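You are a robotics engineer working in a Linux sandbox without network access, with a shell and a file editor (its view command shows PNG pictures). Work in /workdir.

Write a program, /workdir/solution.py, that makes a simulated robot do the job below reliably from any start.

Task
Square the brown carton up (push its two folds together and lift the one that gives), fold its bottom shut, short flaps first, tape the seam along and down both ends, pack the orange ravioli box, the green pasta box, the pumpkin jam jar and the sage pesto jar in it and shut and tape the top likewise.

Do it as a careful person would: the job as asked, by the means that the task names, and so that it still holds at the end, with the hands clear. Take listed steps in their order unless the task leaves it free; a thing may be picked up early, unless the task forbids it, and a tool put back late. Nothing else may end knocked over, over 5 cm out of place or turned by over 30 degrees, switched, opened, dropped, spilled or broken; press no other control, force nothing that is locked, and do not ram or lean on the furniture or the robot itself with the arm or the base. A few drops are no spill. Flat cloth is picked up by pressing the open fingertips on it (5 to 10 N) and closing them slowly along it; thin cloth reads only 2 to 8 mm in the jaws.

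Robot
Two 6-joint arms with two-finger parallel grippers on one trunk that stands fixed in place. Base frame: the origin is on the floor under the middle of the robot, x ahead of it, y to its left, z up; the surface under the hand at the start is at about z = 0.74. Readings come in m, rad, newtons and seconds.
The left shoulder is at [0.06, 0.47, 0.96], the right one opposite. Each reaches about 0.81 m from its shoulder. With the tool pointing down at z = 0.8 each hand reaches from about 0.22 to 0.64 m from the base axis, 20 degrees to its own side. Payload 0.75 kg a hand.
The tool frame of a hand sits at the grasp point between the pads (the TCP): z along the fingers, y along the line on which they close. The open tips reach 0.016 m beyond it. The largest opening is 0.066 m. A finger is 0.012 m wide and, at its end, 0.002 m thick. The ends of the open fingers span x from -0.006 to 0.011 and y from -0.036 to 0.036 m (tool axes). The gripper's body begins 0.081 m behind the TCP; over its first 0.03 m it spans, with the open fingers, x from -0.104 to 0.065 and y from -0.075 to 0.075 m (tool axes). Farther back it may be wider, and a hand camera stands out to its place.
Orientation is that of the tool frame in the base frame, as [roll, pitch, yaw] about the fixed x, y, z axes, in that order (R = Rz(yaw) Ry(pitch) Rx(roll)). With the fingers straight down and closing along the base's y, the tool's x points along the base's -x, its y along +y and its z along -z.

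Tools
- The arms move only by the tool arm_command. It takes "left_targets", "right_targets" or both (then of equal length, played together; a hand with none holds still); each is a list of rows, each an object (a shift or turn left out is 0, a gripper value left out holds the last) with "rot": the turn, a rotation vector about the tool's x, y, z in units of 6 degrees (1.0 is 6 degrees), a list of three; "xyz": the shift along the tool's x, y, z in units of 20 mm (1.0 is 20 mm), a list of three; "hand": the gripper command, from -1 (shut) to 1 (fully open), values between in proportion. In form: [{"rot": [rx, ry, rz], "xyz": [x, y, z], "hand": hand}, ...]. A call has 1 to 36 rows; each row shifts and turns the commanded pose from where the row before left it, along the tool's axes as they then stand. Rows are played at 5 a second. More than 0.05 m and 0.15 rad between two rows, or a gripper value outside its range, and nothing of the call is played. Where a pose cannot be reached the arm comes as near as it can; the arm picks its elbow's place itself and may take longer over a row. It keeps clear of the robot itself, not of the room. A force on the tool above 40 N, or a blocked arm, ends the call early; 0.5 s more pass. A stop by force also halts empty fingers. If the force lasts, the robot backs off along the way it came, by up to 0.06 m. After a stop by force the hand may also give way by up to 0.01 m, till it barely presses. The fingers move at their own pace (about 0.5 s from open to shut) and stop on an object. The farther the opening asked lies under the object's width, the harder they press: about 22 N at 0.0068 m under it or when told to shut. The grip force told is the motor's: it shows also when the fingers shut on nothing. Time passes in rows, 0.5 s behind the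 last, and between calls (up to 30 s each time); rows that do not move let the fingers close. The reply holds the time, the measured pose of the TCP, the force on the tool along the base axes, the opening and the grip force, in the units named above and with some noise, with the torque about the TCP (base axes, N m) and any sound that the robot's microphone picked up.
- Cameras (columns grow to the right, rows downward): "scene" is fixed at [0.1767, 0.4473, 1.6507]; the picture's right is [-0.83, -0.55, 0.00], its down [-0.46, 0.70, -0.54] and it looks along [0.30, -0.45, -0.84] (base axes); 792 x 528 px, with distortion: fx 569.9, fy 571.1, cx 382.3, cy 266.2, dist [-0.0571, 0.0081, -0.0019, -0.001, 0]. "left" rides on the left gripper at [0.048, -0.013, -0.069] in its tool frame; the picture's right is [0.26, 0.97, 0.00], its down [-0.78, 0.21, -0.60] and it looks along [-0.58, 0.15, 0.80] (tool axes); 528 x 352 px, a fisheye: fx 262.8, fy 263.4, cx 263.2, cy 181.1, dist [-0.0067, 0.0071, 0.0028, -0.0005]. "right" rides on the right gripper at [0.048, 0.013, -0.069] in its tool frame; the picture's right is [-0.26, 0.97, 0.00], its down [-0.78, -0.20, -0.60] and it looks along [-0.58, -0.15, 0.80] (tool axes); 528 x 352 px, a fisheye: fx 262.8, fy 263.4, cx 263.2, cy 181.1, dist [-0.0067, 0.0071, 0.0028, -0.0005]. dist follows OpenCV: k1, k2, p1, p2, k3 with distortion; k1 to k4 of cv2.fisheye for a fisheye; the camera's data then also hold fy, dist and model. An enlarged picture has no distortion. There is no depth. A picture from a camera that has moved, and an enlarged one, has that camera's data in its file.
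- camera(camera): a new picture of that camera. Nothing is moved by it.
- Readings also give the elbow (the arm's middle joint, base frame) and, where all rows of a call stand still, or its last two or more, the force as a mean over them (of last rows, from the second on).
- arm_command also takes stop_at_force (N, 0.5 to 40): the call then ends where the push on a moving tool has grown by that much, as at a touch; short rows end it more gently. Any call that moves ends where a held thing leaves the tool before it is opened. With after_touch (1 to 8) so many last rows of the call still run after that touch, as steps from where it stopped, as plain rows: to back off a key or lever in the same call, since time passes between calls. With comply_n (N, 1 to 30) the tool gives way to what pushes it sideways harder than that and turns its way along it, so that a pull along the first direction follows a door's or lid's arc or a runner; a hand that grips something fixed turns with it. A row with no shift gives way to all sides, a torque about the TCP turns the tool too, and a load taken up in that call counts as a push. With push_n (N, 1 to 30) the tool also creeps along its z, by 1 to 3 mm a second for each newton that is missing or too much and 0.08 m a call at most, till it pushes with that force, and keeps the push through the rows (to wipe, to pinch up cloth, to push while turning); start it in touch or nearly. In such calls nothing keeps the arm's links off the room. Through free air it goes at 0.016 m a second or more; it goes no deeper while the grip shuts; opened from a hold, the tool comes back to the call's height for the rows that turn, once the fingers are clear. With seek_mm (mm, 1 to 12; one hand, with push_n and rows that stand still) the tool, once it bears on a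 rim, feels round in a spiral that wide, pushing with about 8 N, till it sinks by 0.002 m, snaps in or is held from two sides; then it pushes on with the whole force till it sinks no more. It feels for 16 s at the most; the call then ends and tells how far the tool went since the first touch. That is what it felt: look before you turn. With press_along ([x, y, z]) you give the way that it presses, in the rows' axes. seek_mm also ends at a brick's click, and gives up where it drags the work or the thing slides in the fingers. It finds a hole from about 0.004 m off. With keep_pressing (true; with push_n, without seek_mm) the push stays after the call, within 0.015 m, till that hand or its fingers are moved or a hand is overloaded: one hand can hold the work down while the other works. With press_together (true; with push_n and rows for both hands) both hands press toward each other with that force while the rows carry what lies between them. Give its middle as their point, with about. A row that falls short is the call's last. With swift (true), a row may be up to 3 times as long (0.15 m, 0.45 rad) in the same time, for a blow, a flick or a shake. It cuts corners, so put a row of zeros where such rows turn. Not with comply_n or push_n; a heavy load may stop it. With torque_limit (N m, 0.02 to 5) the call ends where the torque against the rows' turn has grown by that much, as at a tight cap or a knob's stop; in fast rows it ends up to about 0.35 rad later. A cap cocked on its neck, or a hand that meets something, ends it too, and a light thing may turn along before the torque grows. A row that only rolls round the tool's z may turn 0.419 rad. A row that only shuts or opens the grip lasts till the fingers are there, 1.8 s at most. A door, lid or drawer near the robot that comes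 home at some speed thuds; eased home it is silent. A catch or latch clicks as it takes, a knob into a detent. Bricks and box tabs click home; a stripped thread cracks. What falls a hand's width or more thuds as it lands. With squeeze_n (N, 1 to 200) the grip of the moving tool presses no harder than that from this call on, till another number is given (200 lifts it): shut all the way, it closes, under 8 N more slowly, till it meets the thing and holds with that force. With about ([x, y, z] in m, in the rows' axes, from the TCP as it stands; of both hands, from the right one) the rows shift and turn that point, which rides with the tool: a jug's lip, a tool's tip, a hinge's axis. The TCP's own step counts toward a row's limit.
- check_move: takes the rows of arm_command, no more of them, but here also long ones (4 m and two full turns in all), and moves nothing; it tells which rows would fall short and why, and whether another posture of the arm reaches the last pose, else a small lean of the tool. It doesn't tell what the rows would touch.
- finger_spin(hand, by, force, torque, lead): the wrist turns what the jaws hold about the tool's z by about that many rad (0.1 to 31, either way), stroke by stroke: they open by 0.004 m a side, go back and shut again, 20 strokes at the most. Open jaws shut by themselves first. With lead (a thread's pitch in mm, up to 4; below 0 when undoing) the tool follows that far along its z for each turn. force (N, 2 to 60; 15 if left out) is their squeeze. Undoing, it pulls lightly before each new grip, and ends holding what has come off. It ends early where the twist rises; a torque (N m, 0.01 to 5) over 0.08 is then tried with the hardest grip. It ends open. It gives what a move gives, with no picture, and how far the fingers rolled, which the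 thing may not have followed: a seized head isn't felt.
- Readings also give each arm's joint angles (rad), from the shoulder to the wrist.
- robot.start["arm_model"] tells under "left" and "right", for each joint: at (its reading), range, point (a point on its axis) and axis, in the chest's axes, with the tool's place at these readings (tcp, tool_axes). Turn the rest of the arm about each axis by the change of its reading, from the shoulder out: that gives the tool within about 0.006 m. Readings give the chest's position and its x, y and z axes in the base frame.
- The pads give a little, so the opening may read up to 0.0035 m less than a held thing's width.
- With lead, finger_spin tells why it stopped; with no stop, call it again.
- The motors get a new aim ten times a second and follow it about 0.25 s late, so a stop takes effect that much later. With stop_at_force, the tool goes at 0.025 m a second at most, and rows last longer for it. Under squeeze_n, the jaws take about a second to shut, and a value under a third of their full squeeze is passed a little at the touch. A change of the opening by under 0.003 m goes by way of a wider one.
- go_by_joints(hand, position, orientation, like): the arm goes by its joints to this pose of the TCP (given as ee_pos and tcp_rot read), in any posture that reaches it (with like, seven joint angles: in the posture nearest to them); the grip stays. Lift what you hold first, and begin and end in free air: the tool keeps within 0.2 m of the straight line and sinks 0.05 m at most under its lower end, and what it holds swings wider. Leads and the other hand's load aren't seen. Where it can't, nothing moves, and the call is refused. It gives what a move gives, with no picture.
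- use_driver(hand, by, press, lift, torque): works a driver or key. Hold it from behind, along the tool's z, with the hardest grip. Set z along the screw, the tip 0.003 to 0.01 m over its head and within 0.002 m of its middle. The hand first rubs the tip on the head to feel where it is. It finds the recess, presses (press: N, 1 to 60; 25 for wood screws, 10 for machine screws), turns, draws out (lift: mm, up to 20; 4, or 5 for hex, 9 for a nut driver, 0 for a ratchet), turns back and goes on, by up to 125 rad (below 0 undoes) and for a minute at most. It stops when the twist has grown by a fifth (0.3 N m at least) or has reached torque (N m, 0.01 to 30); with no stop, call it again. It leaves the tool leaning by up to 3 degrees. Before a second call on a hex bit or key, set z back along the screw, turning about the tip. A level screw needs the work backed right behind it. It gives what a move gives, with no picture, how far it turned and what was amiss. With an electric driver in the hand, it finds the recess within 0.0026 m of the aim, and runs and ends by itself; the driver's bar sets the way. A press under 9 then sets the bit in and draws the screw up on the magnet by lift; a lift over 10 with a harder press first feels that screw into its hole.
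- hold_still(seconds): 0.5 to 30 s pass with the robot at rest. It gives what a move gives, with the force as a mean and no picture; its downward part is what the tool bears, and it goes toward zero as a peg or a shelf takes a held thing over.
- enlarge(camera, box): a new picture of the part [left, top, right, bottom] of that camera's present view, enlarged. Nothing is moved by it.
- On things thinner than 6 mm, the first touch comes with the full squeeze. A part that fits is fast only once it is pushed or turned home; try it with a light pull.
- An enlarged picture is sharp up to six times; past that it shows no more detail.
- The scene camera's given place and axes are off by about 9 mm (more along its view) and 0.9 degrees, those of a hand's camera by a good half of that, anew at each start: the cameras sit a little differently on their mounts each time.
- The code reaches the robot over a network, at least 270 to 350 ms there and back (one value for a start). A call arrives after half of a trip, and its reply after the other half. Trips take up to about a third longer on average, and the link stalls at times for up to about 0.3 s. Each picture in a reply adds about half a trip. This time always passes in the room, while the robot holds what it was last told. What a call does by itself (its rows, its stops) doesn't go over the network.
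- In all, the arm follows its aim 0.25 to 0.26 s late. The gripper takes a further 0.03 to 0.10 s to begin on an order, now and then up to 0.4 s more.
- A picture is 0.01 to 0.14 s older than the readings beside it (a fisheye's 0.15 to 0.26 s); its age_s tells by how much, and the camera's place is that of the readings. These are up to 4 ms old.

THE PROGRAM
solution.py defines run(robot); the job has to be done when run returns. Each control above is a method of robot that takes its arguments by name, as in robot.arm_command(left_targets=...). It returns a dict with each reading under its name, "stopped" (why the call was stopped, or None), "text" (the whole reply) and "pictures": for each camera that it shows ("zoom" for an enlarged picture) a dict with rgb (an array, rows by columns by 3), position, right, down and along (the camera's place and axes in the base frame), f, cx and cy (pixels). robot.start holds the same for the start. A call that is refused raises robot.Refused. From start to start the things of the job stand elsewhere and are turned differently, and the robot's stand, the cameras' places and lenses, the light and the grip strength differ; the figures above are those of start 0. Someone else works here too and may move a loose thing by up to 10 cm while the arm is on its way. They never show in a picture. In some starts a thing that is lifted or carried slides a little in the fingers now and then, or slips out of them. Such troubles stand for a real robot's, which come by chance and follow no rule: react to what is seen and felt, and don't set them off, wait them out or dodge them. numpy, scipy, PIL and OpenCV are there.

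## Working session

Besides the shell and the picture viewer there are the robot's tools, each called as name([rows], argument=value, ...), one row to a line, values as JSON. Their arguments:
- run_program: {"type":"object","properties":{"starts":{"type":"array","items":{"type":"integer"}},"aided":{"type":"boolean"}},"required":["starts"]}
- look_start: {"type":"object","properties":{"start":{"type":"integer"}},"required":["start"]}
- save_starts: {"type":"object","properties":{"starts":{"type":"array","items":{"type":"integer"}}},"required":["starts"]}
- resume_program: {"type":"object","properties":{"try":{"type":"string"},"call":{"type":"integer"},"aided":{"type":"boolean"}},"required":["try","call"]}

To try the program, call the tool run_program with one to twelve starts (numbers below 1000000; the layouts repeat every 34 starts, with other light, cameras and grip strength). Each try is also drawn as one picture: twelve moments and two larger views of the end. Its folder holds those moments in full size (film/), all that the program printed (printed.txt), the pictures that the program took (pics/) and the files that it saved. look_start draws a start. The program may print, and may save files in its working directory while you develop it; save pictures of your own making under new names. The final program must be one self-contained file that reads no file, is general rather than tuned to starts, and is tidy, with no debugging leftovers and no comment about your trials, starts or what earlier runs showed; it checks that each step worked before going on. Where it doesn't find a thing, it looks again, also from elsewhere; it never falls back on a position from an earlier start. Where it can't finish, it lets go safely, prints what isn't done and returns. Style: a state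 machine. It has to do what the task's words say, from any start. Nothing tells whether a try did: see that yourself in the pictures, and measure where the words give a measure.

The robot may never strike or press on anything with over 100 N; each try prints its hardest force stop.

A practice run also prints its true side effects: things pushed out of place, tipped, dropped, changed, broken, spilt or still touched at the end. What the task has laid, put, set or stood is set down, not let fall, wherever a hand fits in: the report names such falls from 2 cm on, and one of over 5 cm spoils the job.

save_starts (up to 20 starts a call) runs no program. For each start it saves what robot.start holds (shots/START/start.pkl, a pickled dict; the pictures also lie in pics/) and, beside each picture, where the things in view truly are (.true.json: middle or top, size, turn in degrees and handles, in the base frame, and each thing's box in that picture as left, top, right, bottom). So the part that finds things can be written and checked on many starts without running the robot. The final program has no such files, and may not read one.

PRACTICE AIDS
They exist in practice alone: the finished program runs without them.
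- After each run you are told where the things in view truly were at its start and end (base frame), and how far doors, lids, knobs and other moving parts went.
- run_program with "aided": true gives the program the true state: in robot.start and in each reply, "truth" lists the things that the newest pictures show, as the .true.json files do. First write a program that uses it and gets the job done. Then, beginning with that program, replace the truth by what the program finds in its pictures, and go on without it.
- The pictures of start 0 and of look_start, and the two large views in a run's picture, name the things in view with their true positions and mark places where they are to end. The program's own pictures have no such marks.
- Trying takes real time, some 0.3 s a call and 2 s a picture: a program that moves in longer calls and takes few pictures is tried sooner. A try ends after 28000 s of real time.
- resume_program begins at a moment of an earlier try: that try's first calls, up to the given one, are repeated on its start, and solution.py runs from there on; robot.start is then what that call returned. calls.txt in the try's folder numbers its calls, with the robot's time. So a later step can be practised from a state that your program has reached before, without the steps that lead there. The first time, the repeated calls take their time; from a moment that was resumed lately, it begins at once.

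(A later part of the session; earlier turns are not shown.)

```bash
cd /workdir && sed -n 340,660p src/d_job.py; cat dev/aid.py dev/ed.py dev/lib.py
```

```text
        self.note("lead", self.lead @ self.box.axes)

    def dabs(self, stations, normal, stand_off, limit=-0.024):
        """Press the roller on one face at each station till tape is heard to come off the roll; how often it did."""
        rig, first, count = self.rig, stand_off - 0.004, 0
        for station in stations:
            aim = self.at_seam(*station)
            heard = rig.sounds.count("rip")
            rig.reach((None, aim.moved(normal * stand_off)), within=0.005)
            off = first
            for off in np.arange(first, limit, -0.003):
                if rig.sounds.count("rip") > heard:
                    break
                rig.go((None, aim.moved(normal * off)), pace=SLOW)
            stuck = rig.sounds.count("rip") > heard
            self.note(str([round(x * 1000) if abs(x) < 1 else round(x) for x in station]) + f" {int(stuck)}{'SNAP' * rig.sounds.count('snap')}", off)
            if stuck:
                count, first, limit, stand_off = count + 1, off + 0.006, off - 0.009, off + 0.022
            rig.go((None, aim.moved(normal * stand_off)), pace=0.01)
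        return count

    def tape_start(self):
        rig, box = self.rig, self.box
        self.lead = NONE
        self.right.work_at(HELD_ROLLER)
        rig.enter(*[(None, self.at_seam(*station)) for station in (
            (-WALL - 0.04, 0.08, 0), (-WALL, -0.05, -55), (0, 0, 18), (WALL, 0, 68))])
        rig.travel((None, self.at_seam(-WALL - 0.02, 0.05, -55)))
        self.sight(-WALL - 0.02, 0.035, -55)
        rig.travel((None, self.at_seam(-WALL - 0.03, 0.02, -55)))
        rig.sounds = ""
        if not self.dabs([(-WALL, up, -55) for up in (-0.05, -0.031, -0.012)], -box.v, 0.028):
            raise Trouble("no tape sticks to the first end wall")
        rig.travel((None, self.at_seam(-WALL - 0.014, -0.008, -10)), (None, self.at_seam(-WALL - 0.012, 0.035, 0)))
        self.sight(-0.1, 0.036, 18)
        self.dabs([(along, ROLLER, 18) for along in (-0.098, -0.072)], Z, 0.018)
        self.sight(-0.046, 0.03, 18)
        if not self.dabs([(along, ROLLER, 18) for along in (-0.046, -0.02)], Z, 0.014):
            raise Trouble("no tape sticks to the flaps")
        self.sight(-0.02, 0.03, 18)
        return "hold_beside"

    def hold_beside(self):
        rig, box = self.rig, self.box
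        rig.go((self.left.aim.moved(0.05 * Z), None), pace=0.012, learn=1.0)
        rig.reach(beside_seam(box, 0.05), beside_seam(box, 0.015))
        rig.bear(beside_seam(box, 0.004), 18)
        return "tape_end"

    def tape_end(self):
        rig = self.rig
        self.dabs([(along, ROLLER, 18) for along in (0.008, 0.036, 0.064, 0.088, 0.104)], Z, 0.014)
        rig.travel((None, self.at_seam(WALL + 0.02, 0.035, 30)), (None, self.at_seam(WALL + 0.028, 0.01, 68)))
        self.dabs([(WALL, up, 68) for up in (-0.018, -0.036, -0.052)], self.box.v, 0.028)
        return "cut"

    def cut(self):
        self.rig.travel(*[(None, self.at_seam(*station)) for station in (
            (WALL + 0.03, -0.04, 60), (WALL + 0.035, 0.03, 35), (WALL + 0.035, 0.11, 20))])
        self.note("cut")
        return "return_gun"

    def return_gun(self):
        """The gun hangs nose down in the jaws, and swings level as the nose comes to bear on the table."""
        rig, right, grip = self.rig, self.right, on_gun(self.right, self.gun)
        rig.go((self.left.aim.moved(0.05 * Z), None), pace=0.012, learn=1.0)
        rig.rise(CLEAR, [self.left])
        rig.enter((resting(self.left), None))
        rig.rise(CLEAR - 0.03, [right])
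        right.work_at(TIP)
        rig.swing((None, right.solve(grip.moved(0.33 * Z), ROLLED_OVER)))
        self.note("over")
        rig.reach((None, grip.moved(0.17 * Z + 0.05 * self.gun.u).opened(None)))
        rig.go((None, grip.moved(0.1 * Z + 0.025 * self.gun.u).opened(None)), pace=0.01)
        self.note("nose")
        rig.go((None, grip.moved(0.04 * Z + 0.004 * self.gun.u).opened(None)), (None, grip.opened(None)), pace=0.01)
        self.note("laid")
        rig.grip(right, 0.05)
        rig.go((None, grip.moved(0.08 * Z)), learn=1.0)
        self.eyes.gun(self.gun)
        self.find_carton()
        return "turn_over" if self.box.stance == ON_FLAPS else None

    def slide(self, goal):
        """Take the carton between both hands, and bring it to a goal."""
        rig, box = self.rig, self.box
        wide = on_ends(box, 0.03)
        rig.enter(raised(wide), wide, *samples(lambda s: on_ends(box.toward(goal, s))))
        rig.reach(wide, on_ends(box, 0.018), pace=0.025)
        rig.go(on_ends(box), on_ends(box, -0.003, 10), pace=SLOW)
        gap = (self.left.point - self.right.point) @ box.v / 2 - HALF - 0.004
        self.note("clamped", gap)

        def carried(s):
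            return lifted(on_ends(box.toward(goal, ramp(s, 0.1, 0.9)), gap, 10), 0.01 * min(ramp(s, 0, 0.1), ramp(s, 1, 0.9)))
        if not rig.insist(carried, 3, 0.01, learn=0.6):
            raise Trouble("sliding stopped")
        self.note("slid")
        rig.go(on_ends(goal, gap), on_ends(goal, gap + 0.025), pace=SLOW, learn=1.0)
        self.box = goal

    def turn_over(self):
        """Take the carton between two fingertips, and roll both hands half a turn."""
        rig = self.rig
        goal = choose_packing_place(self.gun, self.board, self.edge)
        self.slide(self.box.at(goal))
        box = self.find_carton()
        first, last = Place(box.point(up=-PIVOT), box.yaw), Place(goal.point(up=PIVOT - 0.002), goal.yaw)

        def rolled(s, gap, force=SQUEEZE):
            place, high = first.toward(last, ramp(s, 0.15, 0.85)), min(ramp(s, 0, 0.15), 1 - ramp(s, 0.85, 1))
            return on_pivots(Place(at_height(place.middle, mix(place.middle[2], 0.91, high)), place.yaw),
                             180 * ramp(s, 0.1, 0.87), gap, force)
        wide = rolled(0, 0.03, 0)
        self.park()
        rig.enter(raised(rolled(0, 0.07, 0), 0.9), wide, *samples(lambda s: rolled(s, 0), 24))
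        rig.reach(wide, rolled(0, 0.018, 0), pace=0.025)
        rig.go(rolled(0, 0, 0), rolled(0, -0.003), pace=SLOW)
        gap = (self.left.point - self.right.point) @ box.v / 2 - HALF - 0.001
        self.note("clamped", gap, self.left.force, self.right.force)
        for part in range(4):
            if not rig.follow(lambda s: rolled((part + s) / 4, gap), 0.012, learn=0.6):
                raise Trouble("turning stopped")
            self.note("rolled", norm(self.left.point - self.right.point))
        rig.go(rolled(1, gap, 0), rolled(1, gap + 0.025, 0), pace=SLOW, learn=1.0)
        self.box = Carton(goal, UPRIGHT)
        return "spread_flap"

    def spread_flap(self):
        """The hand is wider than the carton, so the far flap is bent out of its way; the left holds the near one."""
        rig = self.rig
        box = self.find_carton()
        if box.flaps[1] < -42:
            return "next_good"
        self.retry("spreading", 3)
        first = -box.flaps[1] - 5
        start = in_long_flaps(box, -box.flaps[0], -CARD / 2)[0].opened(OPEN), in_long_flaps(box, first, 0.018)[1]
        rig.enter(raised(start), start, (start[0], in_long_flaps(box, 100, 0)[1]))
        rig.reach(lifted(start, 0.04), start, pace=0.025)
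        rig.grip(self.left, 0.0, 4)
        rig.insist(lambda s: (None, in_long_flaps(box, mix(first, 105, ramp(s, 0.1, 1)), mix(0.018, 0.002, ramp(s, 0, 0.2)))[1]),
                   4, 0.009)
        self.note("spread")
        rig.wait(6)
        rig.follow(lambda s: (None, in_long_flaps(box, mix(105, 50, s), 0.002 + 0.02 * s * s)[1]), 0.012, learn=1.0)
        rig.grip(self.left, 0.04)
        box.flaps[1] = -58
        return "spread_flap"

    # Packing

    def next_good(self):
        waiting = [name for name in BERTHS if name not in self.packed]
        if not waiting:
            return "line_up"
        self.find_carton()
        self.goods = self.eyes.goods(waiting, self.board)
        self.good = self.goods[waiting[0]]
        self.retry(waiting[0], 7)
        return "pack" if packing_grasp(self.right, self.good, self.box)[0] < 0.03 else "bring_near"

    def pick(self, arm, choose):
        """Grip the good that is due, looking at it on the way down; the grasp, or None if it was missed."""
        rig, grasp = self.rig, choose(self.good)
        rig.enter(rig.only(arm, raised([grasp.moved(-0.1 * grasp.axes[:, 2])], 0.99)[0]), rig.only(arm, grasp))
        for back in (0.1, 0.045):
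            rig.reach(rig.only(arm, grasp.moved(-back * grasp.axes[:, 2])), pace=0.025)
            self.good = self.eyes.good(self.good, arm)
            grasp = choose(self.good)
        rig.reach(rig.only(arm, grasp.moved(-0.03 * grasp.axes[:, 2])), within=0.002)
        rig.go(rig.only(arm, grasp), pace=SLOW)
        rig.grip(arm, 0.0, 5)
        self.note("gripped", arm.opening)
        if abs(arm.opening - self.good.size[1]) > 0.007:
            rig.grip(arm, OPEN)
            return None
        return grasp.opened(None)

    def bring_near(self):
        """The left hand sets the good down where the right one gets at it."""
        rig, left = self.rig, self.left
        grasp = self.pick(left, lambda good: fetching_grasp(left, good, self.box)[1])
        if grasp:
            others = [good for name, good in self.goods.items() if name != self.good.name]
            goal, release = choose_relay(rig, self.good, grasp, others, self.box, self.board, self.edge)
            self.note("relay", goal.middle, goal.yaw)
            if rig.go((grasp.moved(0.075 * Z), None), (release.moved(0.08 * Z), None), learn=1.0):
                rig.reach((release.moved(0.02 * Z), None))
                rig.go((release.moved(-0.002 * Z), None), pace=0.004)
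            rig.grip(left, OPEN)
            rig.go((left.aim.moved(-0.05 * left.aim.axes[:, 2]), None), learn=1.0)
        return "next_good"

    def pack(self):
        rig, right = self.rig, self.right
        grasp = self.pick(right, lambda good: packing_grasp(right, good, self.box)[1])
        if not grasp:
            return "next_good"
        berth = in_carton(self.box, self.good, *BERTHS[self.good.name])
        entry = berth.moved(-self.box.v * self.box.local(berth.point - 0.09 * berth.axes[:, 2])[1])
        above = raised([entry], 0.99)[0]
        if rig.go((None, raised([grasp], 0.99)[0]), learn=1.0) and rig.swing((None, right.solve(above, right.planned))):
            rig.reach((None, above.moved(-0.03 * Z)))
            self.eyes.snap("right")
            rig.go((None, entry.moved(0.015 * Z)), (None, berth.moved(0.008 * Z)), (None, berth), pace=0.01)
            self.note("in")
            self.packed.append(self.good.name)
        rig.grip(right, OPEN)
        rig.go((None, berth.moved(-0.04 * berth.axes[:, 2])), (None, entry.moved(0.07 * Z)), pace=0.01, learn=1.0)
        self.note("out")
        return "next_good"


def outline(place, half_u, half_v):
    return np.array([place.point(a * half_u, b * half_v) for a, b in ((1, 1), (-1, 1), (-1, -1), (1, -1))])


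def gap_between(one, other):
    """Width of the widest strip along a side that parts two rectangles; below zero where they overlap."""
    normals = [unit(level(corners[0] - corners[k])) for corners in (one, other) for k in (1, 3)]
    return max(max((one @ n).min() - (other @ n).max(), (other @ n).min() - (one @ n).max()) for n in normals)


def choose_spot(board, edge):
    """Where to shut and tape the carton: off the board, on the table, and with both its ends in the gun's reach."""
    def cost(spot):
        gap = gap_between(outline(spot, WIDTH / 2 + CARD, HALF), outline(board, 0.1, 0.15))
        x, y = spot.middle[:2]
        return norm([x - 0.355, y + 0.15 + 0.4 * (x - 0.35)]) + 10 * max(0, 0.02 - gap) + 5 * max(0, edge + 0.085 - x)
    return min((Place([x, y, TABLE], 45 - 75 * (x - 0.35) + 100 * (y + 0.15))
                for x in np.arange(0.335, 0.42, 0.01) for y in np.arange(-0.22, -0.12, 0.005)), key=cost)


def choose_flat_place(rig, flat, board, edge):
    """The nearest place for the flat carton at which both hands get at its folds, and it can rise past the robot."""
    def cost(place):
        corners = outline(place, 0.126, 0.185)
        gap = gap_between(corners, outline(board, 0.1, 0.15))
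        room = gap_between(outline(Place(place.point(0, 0.185), place.yaw), 0.02, 0.02), outline(board, 0.1, 0.15))
        left = rig.left.stretch(Aim(at_height(place.point(0, 0.2), TABLE), leaning(place.v, 19)))
        right = rig.right.stretch(Aim(at_height(place.point(0, -0.2), TABLE), leaning(-place.v, 15)))
        return (norm(place.middle - flat.middle) + 0.002 * abs(place.yaw - flat.yaw) + 5 * max(0, left - 0.545)
                + 2 * max(0, 0.3 - right) + 0.015 * max(0, place.yaw - 18) + 6 * max(0, 0.02 - gap, 0.015 - room)
                + 3 * max(0, edge + 0.07 - place.middle[0]) + 6 * max(0, 0.19 - corners[:, 0].min()))
    others = [Place(flat.middle + [x, y, 0], flat.yaw + yaw) for x in np.arange(-0.09, 0.061, 0.015)
              for y in np.arange(-0.03, 0.121, 0.015) for yaw in range(-24, 31, 6)]
    best = min(others, key=cost)
    return flat.at(best) if cost(best) < cost(flat) - 0.04 else flat


def choose_packing_place(gun, board, edge):
    """Where to fill the carton: square to both hands, and far enough right to leave room beside it."""
    def cost(place):
        carton = outline(place, WIDTH / 2 + CARD, HALF)
        return (norm(level(place.middle - [0.385, -0.215, 0])) + 5 * max(0, edge + 0.075 - place.middle[0])
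                + 10 * max(0, 0.035 - gap_between(carton, outline(gun, 0.154, 0.063)))
                + 10 * max(0, 0.03 - gap_between(carton, outline(board, 0.1, 0.15))))
    return min((Place([x, y, UPRIGHT], 8) for x in np.arange(0.365, 0.43, 0.01) for y in np.arange(-0.235, -0.12, 0.01)),
               key=cost)


def crowding(aim, box):
    """How far a hand comes into the room that the open carton needs."""
    points = box.local(hand_corners(aim))
    across = WIDTH / 2 + 0.02 + FLAP * (points[:, 2] > 0) * (points[:, 0] > 0)
    inside = np.minimum(across - np.abs(points[:, 0]), HALF + 0.02 - np.abs(points[:, 1]))
    return max(0, inside.max())


def grip_sides(arm, good):
    """The level directions to which the hand's camera may point when it grips a good."""
    if good.round:
        return [turn(Z, yaw) @ unit(level(arm.shoulder - good.middle)) for yaw in (0, 30, -30)]
    return [good.u, -good.u]


def packing_grasp(arm, good, box):
    """What speaks against the right hand's taking a good as it stands, and the best grasp."""
    def cost(aim):
        roll = abs(arm.postures(aim)[0][5])
        return 10 * max(0, arm.stretch(aim) - 0.59) + 2 * crowding(aim, box) + 0.003 * roll + max(0, roll - 2.6)
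    best = min((on_good(good, side, 0) for side in grip_sides(arm, good)), key=cost)
    return cost(best), best


def fetching_grasp(arm, good, box):
    """What speaks against a hand's fetching a good, and its grasp: as upright as its reach and the carton allow."""
    def cost(option):
        side, lean, sideways = option
        aim = on_good(good, *option)
        return (max(0, arm.stretch(aim) - 0.575) + 2 * crowding(aim, box) + 0.00005 * lean + 0.0003 * abs(sideways)
                + 0.00004 * sideways ** 2 - 0.002 * side @ unit(arm.shoulder - good.middle))
    best = min(((side, lean, sideways) for side in grip_sides(arm, good) for lean in range(0, 41, 5)
                for sideways in range(-28, 29, 4)), key=cost)
    return cost(best), on_good(good, *best)


def choose_relay(rig, good, grasp, others, box, board, edge):
    """A free place for a good that both hands reach, and the left hand's aim for setting it down there."""
    def option(x, y, spin):
        on_board = np.all(np.abs(board.local([x, y, 0])[:2]) < [0.1, 0.15])
        goal = Good(good.name, [x, y, TABLE + BOARD * on_board + good.size[2] / 2], good.yaw + spin)
        return goal, Aim(goal.middle + turn(Z, spin) @ (grasp.point - good.middle), turn(Z, spin) @ grasp.axes)

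    def cost(candidate):
        goal, release = candidate
        corners = outline(goal, *good.size[:2] / 2)
        clear_of_rim = max(gap_between(corners, outline(board, 0.1, 0.15)),
                           ([0.1, 0.15] - np.abs(board.local(corners)[:, :2])).min())
        nearest = min([gap_between(corners, outline(other, *other.size[:2] / 2)) for other in others] + [1])
        return (3 * max(0, rig.right.stretch(on_good(goal, -Y, 0)) - 0.565) + packing_grasp(rig.right, goal, box)[0]
                + 4 * max(0, rig.left.stretch(release) - 0.575) + 4 * crowding(release, box)
                + 0.8 * max(0, 0.012 - clear_of_rim) + 6 * max(0, 0.035 - nearest)
                + 6 * max(0, edge + 0.04 - goal.middle[0]) + 0.05 * abs(goal.middle[0] - 0.36)
                + 0.02 * max(0, abs(rig.left.postures(release)[0][5]) - 1.2))
    return min((option(x, y, spin) for x in np.arange(0.28, 0.43, 0.02) for y in np.arange(-0.03, 0.11, 0.02)
                for spin in range(-90, 91, 30)), key=cost)


# ---- development only
import pickle, base64
np.set_printoptions(precision=3, suppress=True, linewidth=200)
import builtins
def print(*a):
    with open('out.txt','a') as f: builtins.print(*a,file=f)
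SHOWGOODS=[0]; LOG=[]; SNAP=[]; TRUTH={}; SEEN={}; COUNT=[0]
def mm(p): return (np.array(p)*1000).round().astype(int)
def pack(o):
    if isinstance(o,(Place,Aim)) or type(o).__name__ in globals().get('PLAIN',()): return {'__c':type(o).__name__,**{k:pack(v) for k,v in vars(o).items()}}
    if isinstance(o,dict): return {k:pack(v) for k,v in o.items()}
    if isinstance(o,(list,tuple)): return type(o)(pack(v) for v in o)
    return o
def unpack(o):
    if isinstance(o,dict) and '__c' in o:
        x=object.__new__(globals()[o['__c']]); vars(x).update({k:unpack(v) for k,v in o.items() if k!='__c'}); return x
    if isinstance(o,dict): return {k:unpack(v) for k,v in o.items()}
    if isinstance(o,(list,tuple)): return type(o)(unpack(v) for v in o)
    return o
def memory(job):
    own=lambda o:pack({k:v for k,v in vars(o).items() if not isinstance(v,(Rig,Arm,Eyes)) and k!='robot'})
    return pickle.dumps({'job':own(job),'eyes':own(job.eyes),'left':own(job.left),'right':own(job.right),'n':COUNT[0],'seen':SEEN})
_call=Rig.call
def call(self,control,**k):
    r=_call(self,control,**k); COUNT[0]+=1
    if 'truth' in r and r.get('pictures'): TRUTH.clear(); TRUTH.update({t['name']:t for t in r['truth']}); SEEN.update(TRUTH)
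    LOG.append((COUNT[0],control,{a:b for a,b in k.items() if not a.endswith('targets')},{a:b for a,b in r.items() if a!='pictures'},{a.name:(a.aim.point,a.point,a.sag) for a in self.arms}))
    odd=[l[:140] for l in r['text'].split('\n') if l and not l.startswith(('left_','right_','chest','clock','stopped: None','stopped: no','stops so far','pic','left joints','right joints'))]
    if control in('arm_command','go_by_joints') and (odd or r['stopped']): print('  !',COUNT[0],[o for o in odd if not o.startswith('stopped')],(r['stopped'] or '')[:90])
    if 'clock' in r: self.clock=r['clock']
    return r
Rig.call=call
def true_box():
    T=TRUTH; g=lambda k:T.get('brown carton'+k); W=[np.array(g(k)['centre']) if g(k) else None for k in('',' back wall',' left wall',' right wall')]
    if all(w is None for w in W): return None
    if g('') and g('')['tilt']<30 or g('') and g('')['tilt']>150: v=turn(Z,g('')['yaw'])@-X
    elif W[2] is not None and W[3] is not None: v=unit(level(W[2]-W[3]))
    elif g(''): v=turn(Z,g('')['yaw'])@-X
    else:
        k=[k for k in(' back wall',' left wall',' right wall') if g(k)][0]; v=unit(level(np.array(g(k)['centre'])-g(k)['pivot'])+1e-9)
        if k!=' back wall': v=np.cross(Z,v)
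    if v@[-0.4,0.9,0]<0: v=-v
    if W[2] is not None and W[3] is not None: c=(W[2]+W[3])/2
    elif W[0] is not None and W[1] is not None: c=(W[0]+W[1])/2
    elif W[0] is not None and g('')['tilt']<10:
        a=corner(); c=W[0]-v*0.075*cos(a)+Z*(0.075*sin(a)+0.0018)
    elif W[1] is not None and corner()<10: c=W[1]+v*0.075-Z*0.005
    elif W[2] is not None and corner()<10: c=W[2]-v*0.11-Z*0.002
    else: return None
    return Place(c,heading(v)-90)
def status():
    s=''.join(f" {''.join(w[0] for w in n.split()[2:])}={x['now']:.0f}" for n,x in sorted(TRUTH.items()) if 'now' in x and (abs(x['now'])>1.5) and not ('bottom' in n and abs(x['now']-90)<1.5 or 'wall' in n and abs(x['now']-89.5)<1) and 'back wall' not in n and 'right wall' not in n)
    b=true_box()
    if b: s+=''.join(f" {n[:2]}{mm(b.local(x['centre']))}t{x.get('tilt',0):.0f}" for n,x in TRUTH.items() if n in BERTHS and SHOWGOODS[0] and norm(b.local(x['centre'])[:2])<0.13)
    k=TRUTH.get('brown carton',{})
    return s+(f" | {mm(b.middle)} {b.yaw:.0f}" if b else ' | ?')+f" t{k.get('tilt')}"
def note(self,tag,*v):
    SHOWGOODS[0]=tag=='out'
    if tag not in globals().get('QUIET',()) and self.state in globals().get('WATCH',(self.state,)):
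        self.rig.call('camera',camera='scene')
        print(f"[{COUNT[0]}] {tag}",*[mm(x) if np.abs(x).max()<2 else np.round(x) for x in v],*([gunline(self),status().split('|')[1]] if gunline(self) else [status(),'e',*[mm(a.point-a.aim.point) for a in self.rig.arms]]))
def gunline(self):
    if self.right.work is TIP or np.allclose(self.right.work,TIP) or 'red tape gun' not in TRUTH: return ''
    h=true_hold(self.right); b=true_box() or self.box; r=self.right.tcp+self.right.axes@h.roller
    g=TRUTH['red tape gun']; d=unit(np.array(g['centre'])-g['handles'][0]); rake=np.degrees(np.arctan2(-d@b.v,-d[2]))-10.6
    return f"roller {mm(b.local(r)-Z*0.054)} rake {rake:.0f} tw {wrap(heading(d)-heading(-b.v)):.0f},{g['tilt']} slip {mm(h.roller-self.right.work)} F{np.round(self.right.force@b.axes).astype(int)}"
class Hold:
    def __init__(s,axes,roller): s.axes,s.roller=axes,np.array(roller)
GUN_ROLLER=np.array([0.1415,-0.0505,0])
def true_hold(arm):
    g=TRUTH['red tape gun']; p,R=arm.tcp,arm.axes; c=R.T@(np.array(g['centre'])-p); hd=R.T@(np.array(g['handles'][0])-p); d=unit(c-hd)
    G=turn(Z,180)@rotation(Y*np.arctan2(d[2],d[0]))@np.diag([-1.,1,-1]); G=G@rotation(Z*(np.arcsin(d@G[:,1])-np.arctan2(0.0167,0.0893)))
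    return Hold(G,(c+hd)/2+G@(GUN_ROLLER-[-0.0446,-0.0083,0]))
Job.note=note
def run(robot):
    job=Job(robot); SEEN.update({t['name']:t for t in robot.start.get('truth',[])}); job.rig.clock=robot.start['clock']
    if 'RESUME' in globals():
        m=pickle.loads(base64.b64decode(RESUME)); COUNT[0]=m['n']; SEEN.update(m['seen'])
        for k,o in(('job',job),('eyes',job.eyes),('left',job.left),('right',job.right)): vars(o).update(unpack(m[k]))
    if 'JUMP' in globals(): job.state=JUMP
    try:
        while job.state and not (job.state==globals().get('STOP') and SNAP):
            SNAP.append((COUNT[0],job.state,memory(job))); was=job.state; job.step(); SHOWGOODS[0]=0
            print(f'== {was} done [{COUNT[0]}] {job.rig.clock:.0f}s',status())
        SNAP.append((COUNT[0],job.state,memory(job)))
    except Trouble as t: print('TROUBLE',t)
    finally: pickle.dump({'log':LOG,'snap':SNAP},open('log.pkl','wb'))
def sub(f,a,b,n=1):
    s=open(f).read(); assert s.count(a)>=1,(f,a); open(f,'w').write(s.replace(a,b,n))
def between(f,a,b,new):
    s=open(f).read(); i=s.index(a); j=s.index(b,i) if b else len(s); open(f,'w').write(s[:i]+new+s[j:])
A,B,C,D='src/a_base.py','src/b_eyes.py','src/c_moves.py','src/d_job.py'
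# the program's own definitions, for offline studies
import numpy as np,sys,glob,pickle,json,os
np.set_printoptions(precision=3,suppress=True,linewidth=200)
for _f in ['a_base','b_look','b_eyes','c_moves','d_job']:
    if os.path.exists(f'/workdir/src/{_f}.py'): exec(compile(open(f'/workdir/src/{_f}.py').read(),f'/workdir/src/{_f}.py','exec'))
def mm(p): return (np.array(p)*1000).round().astype(int)
```

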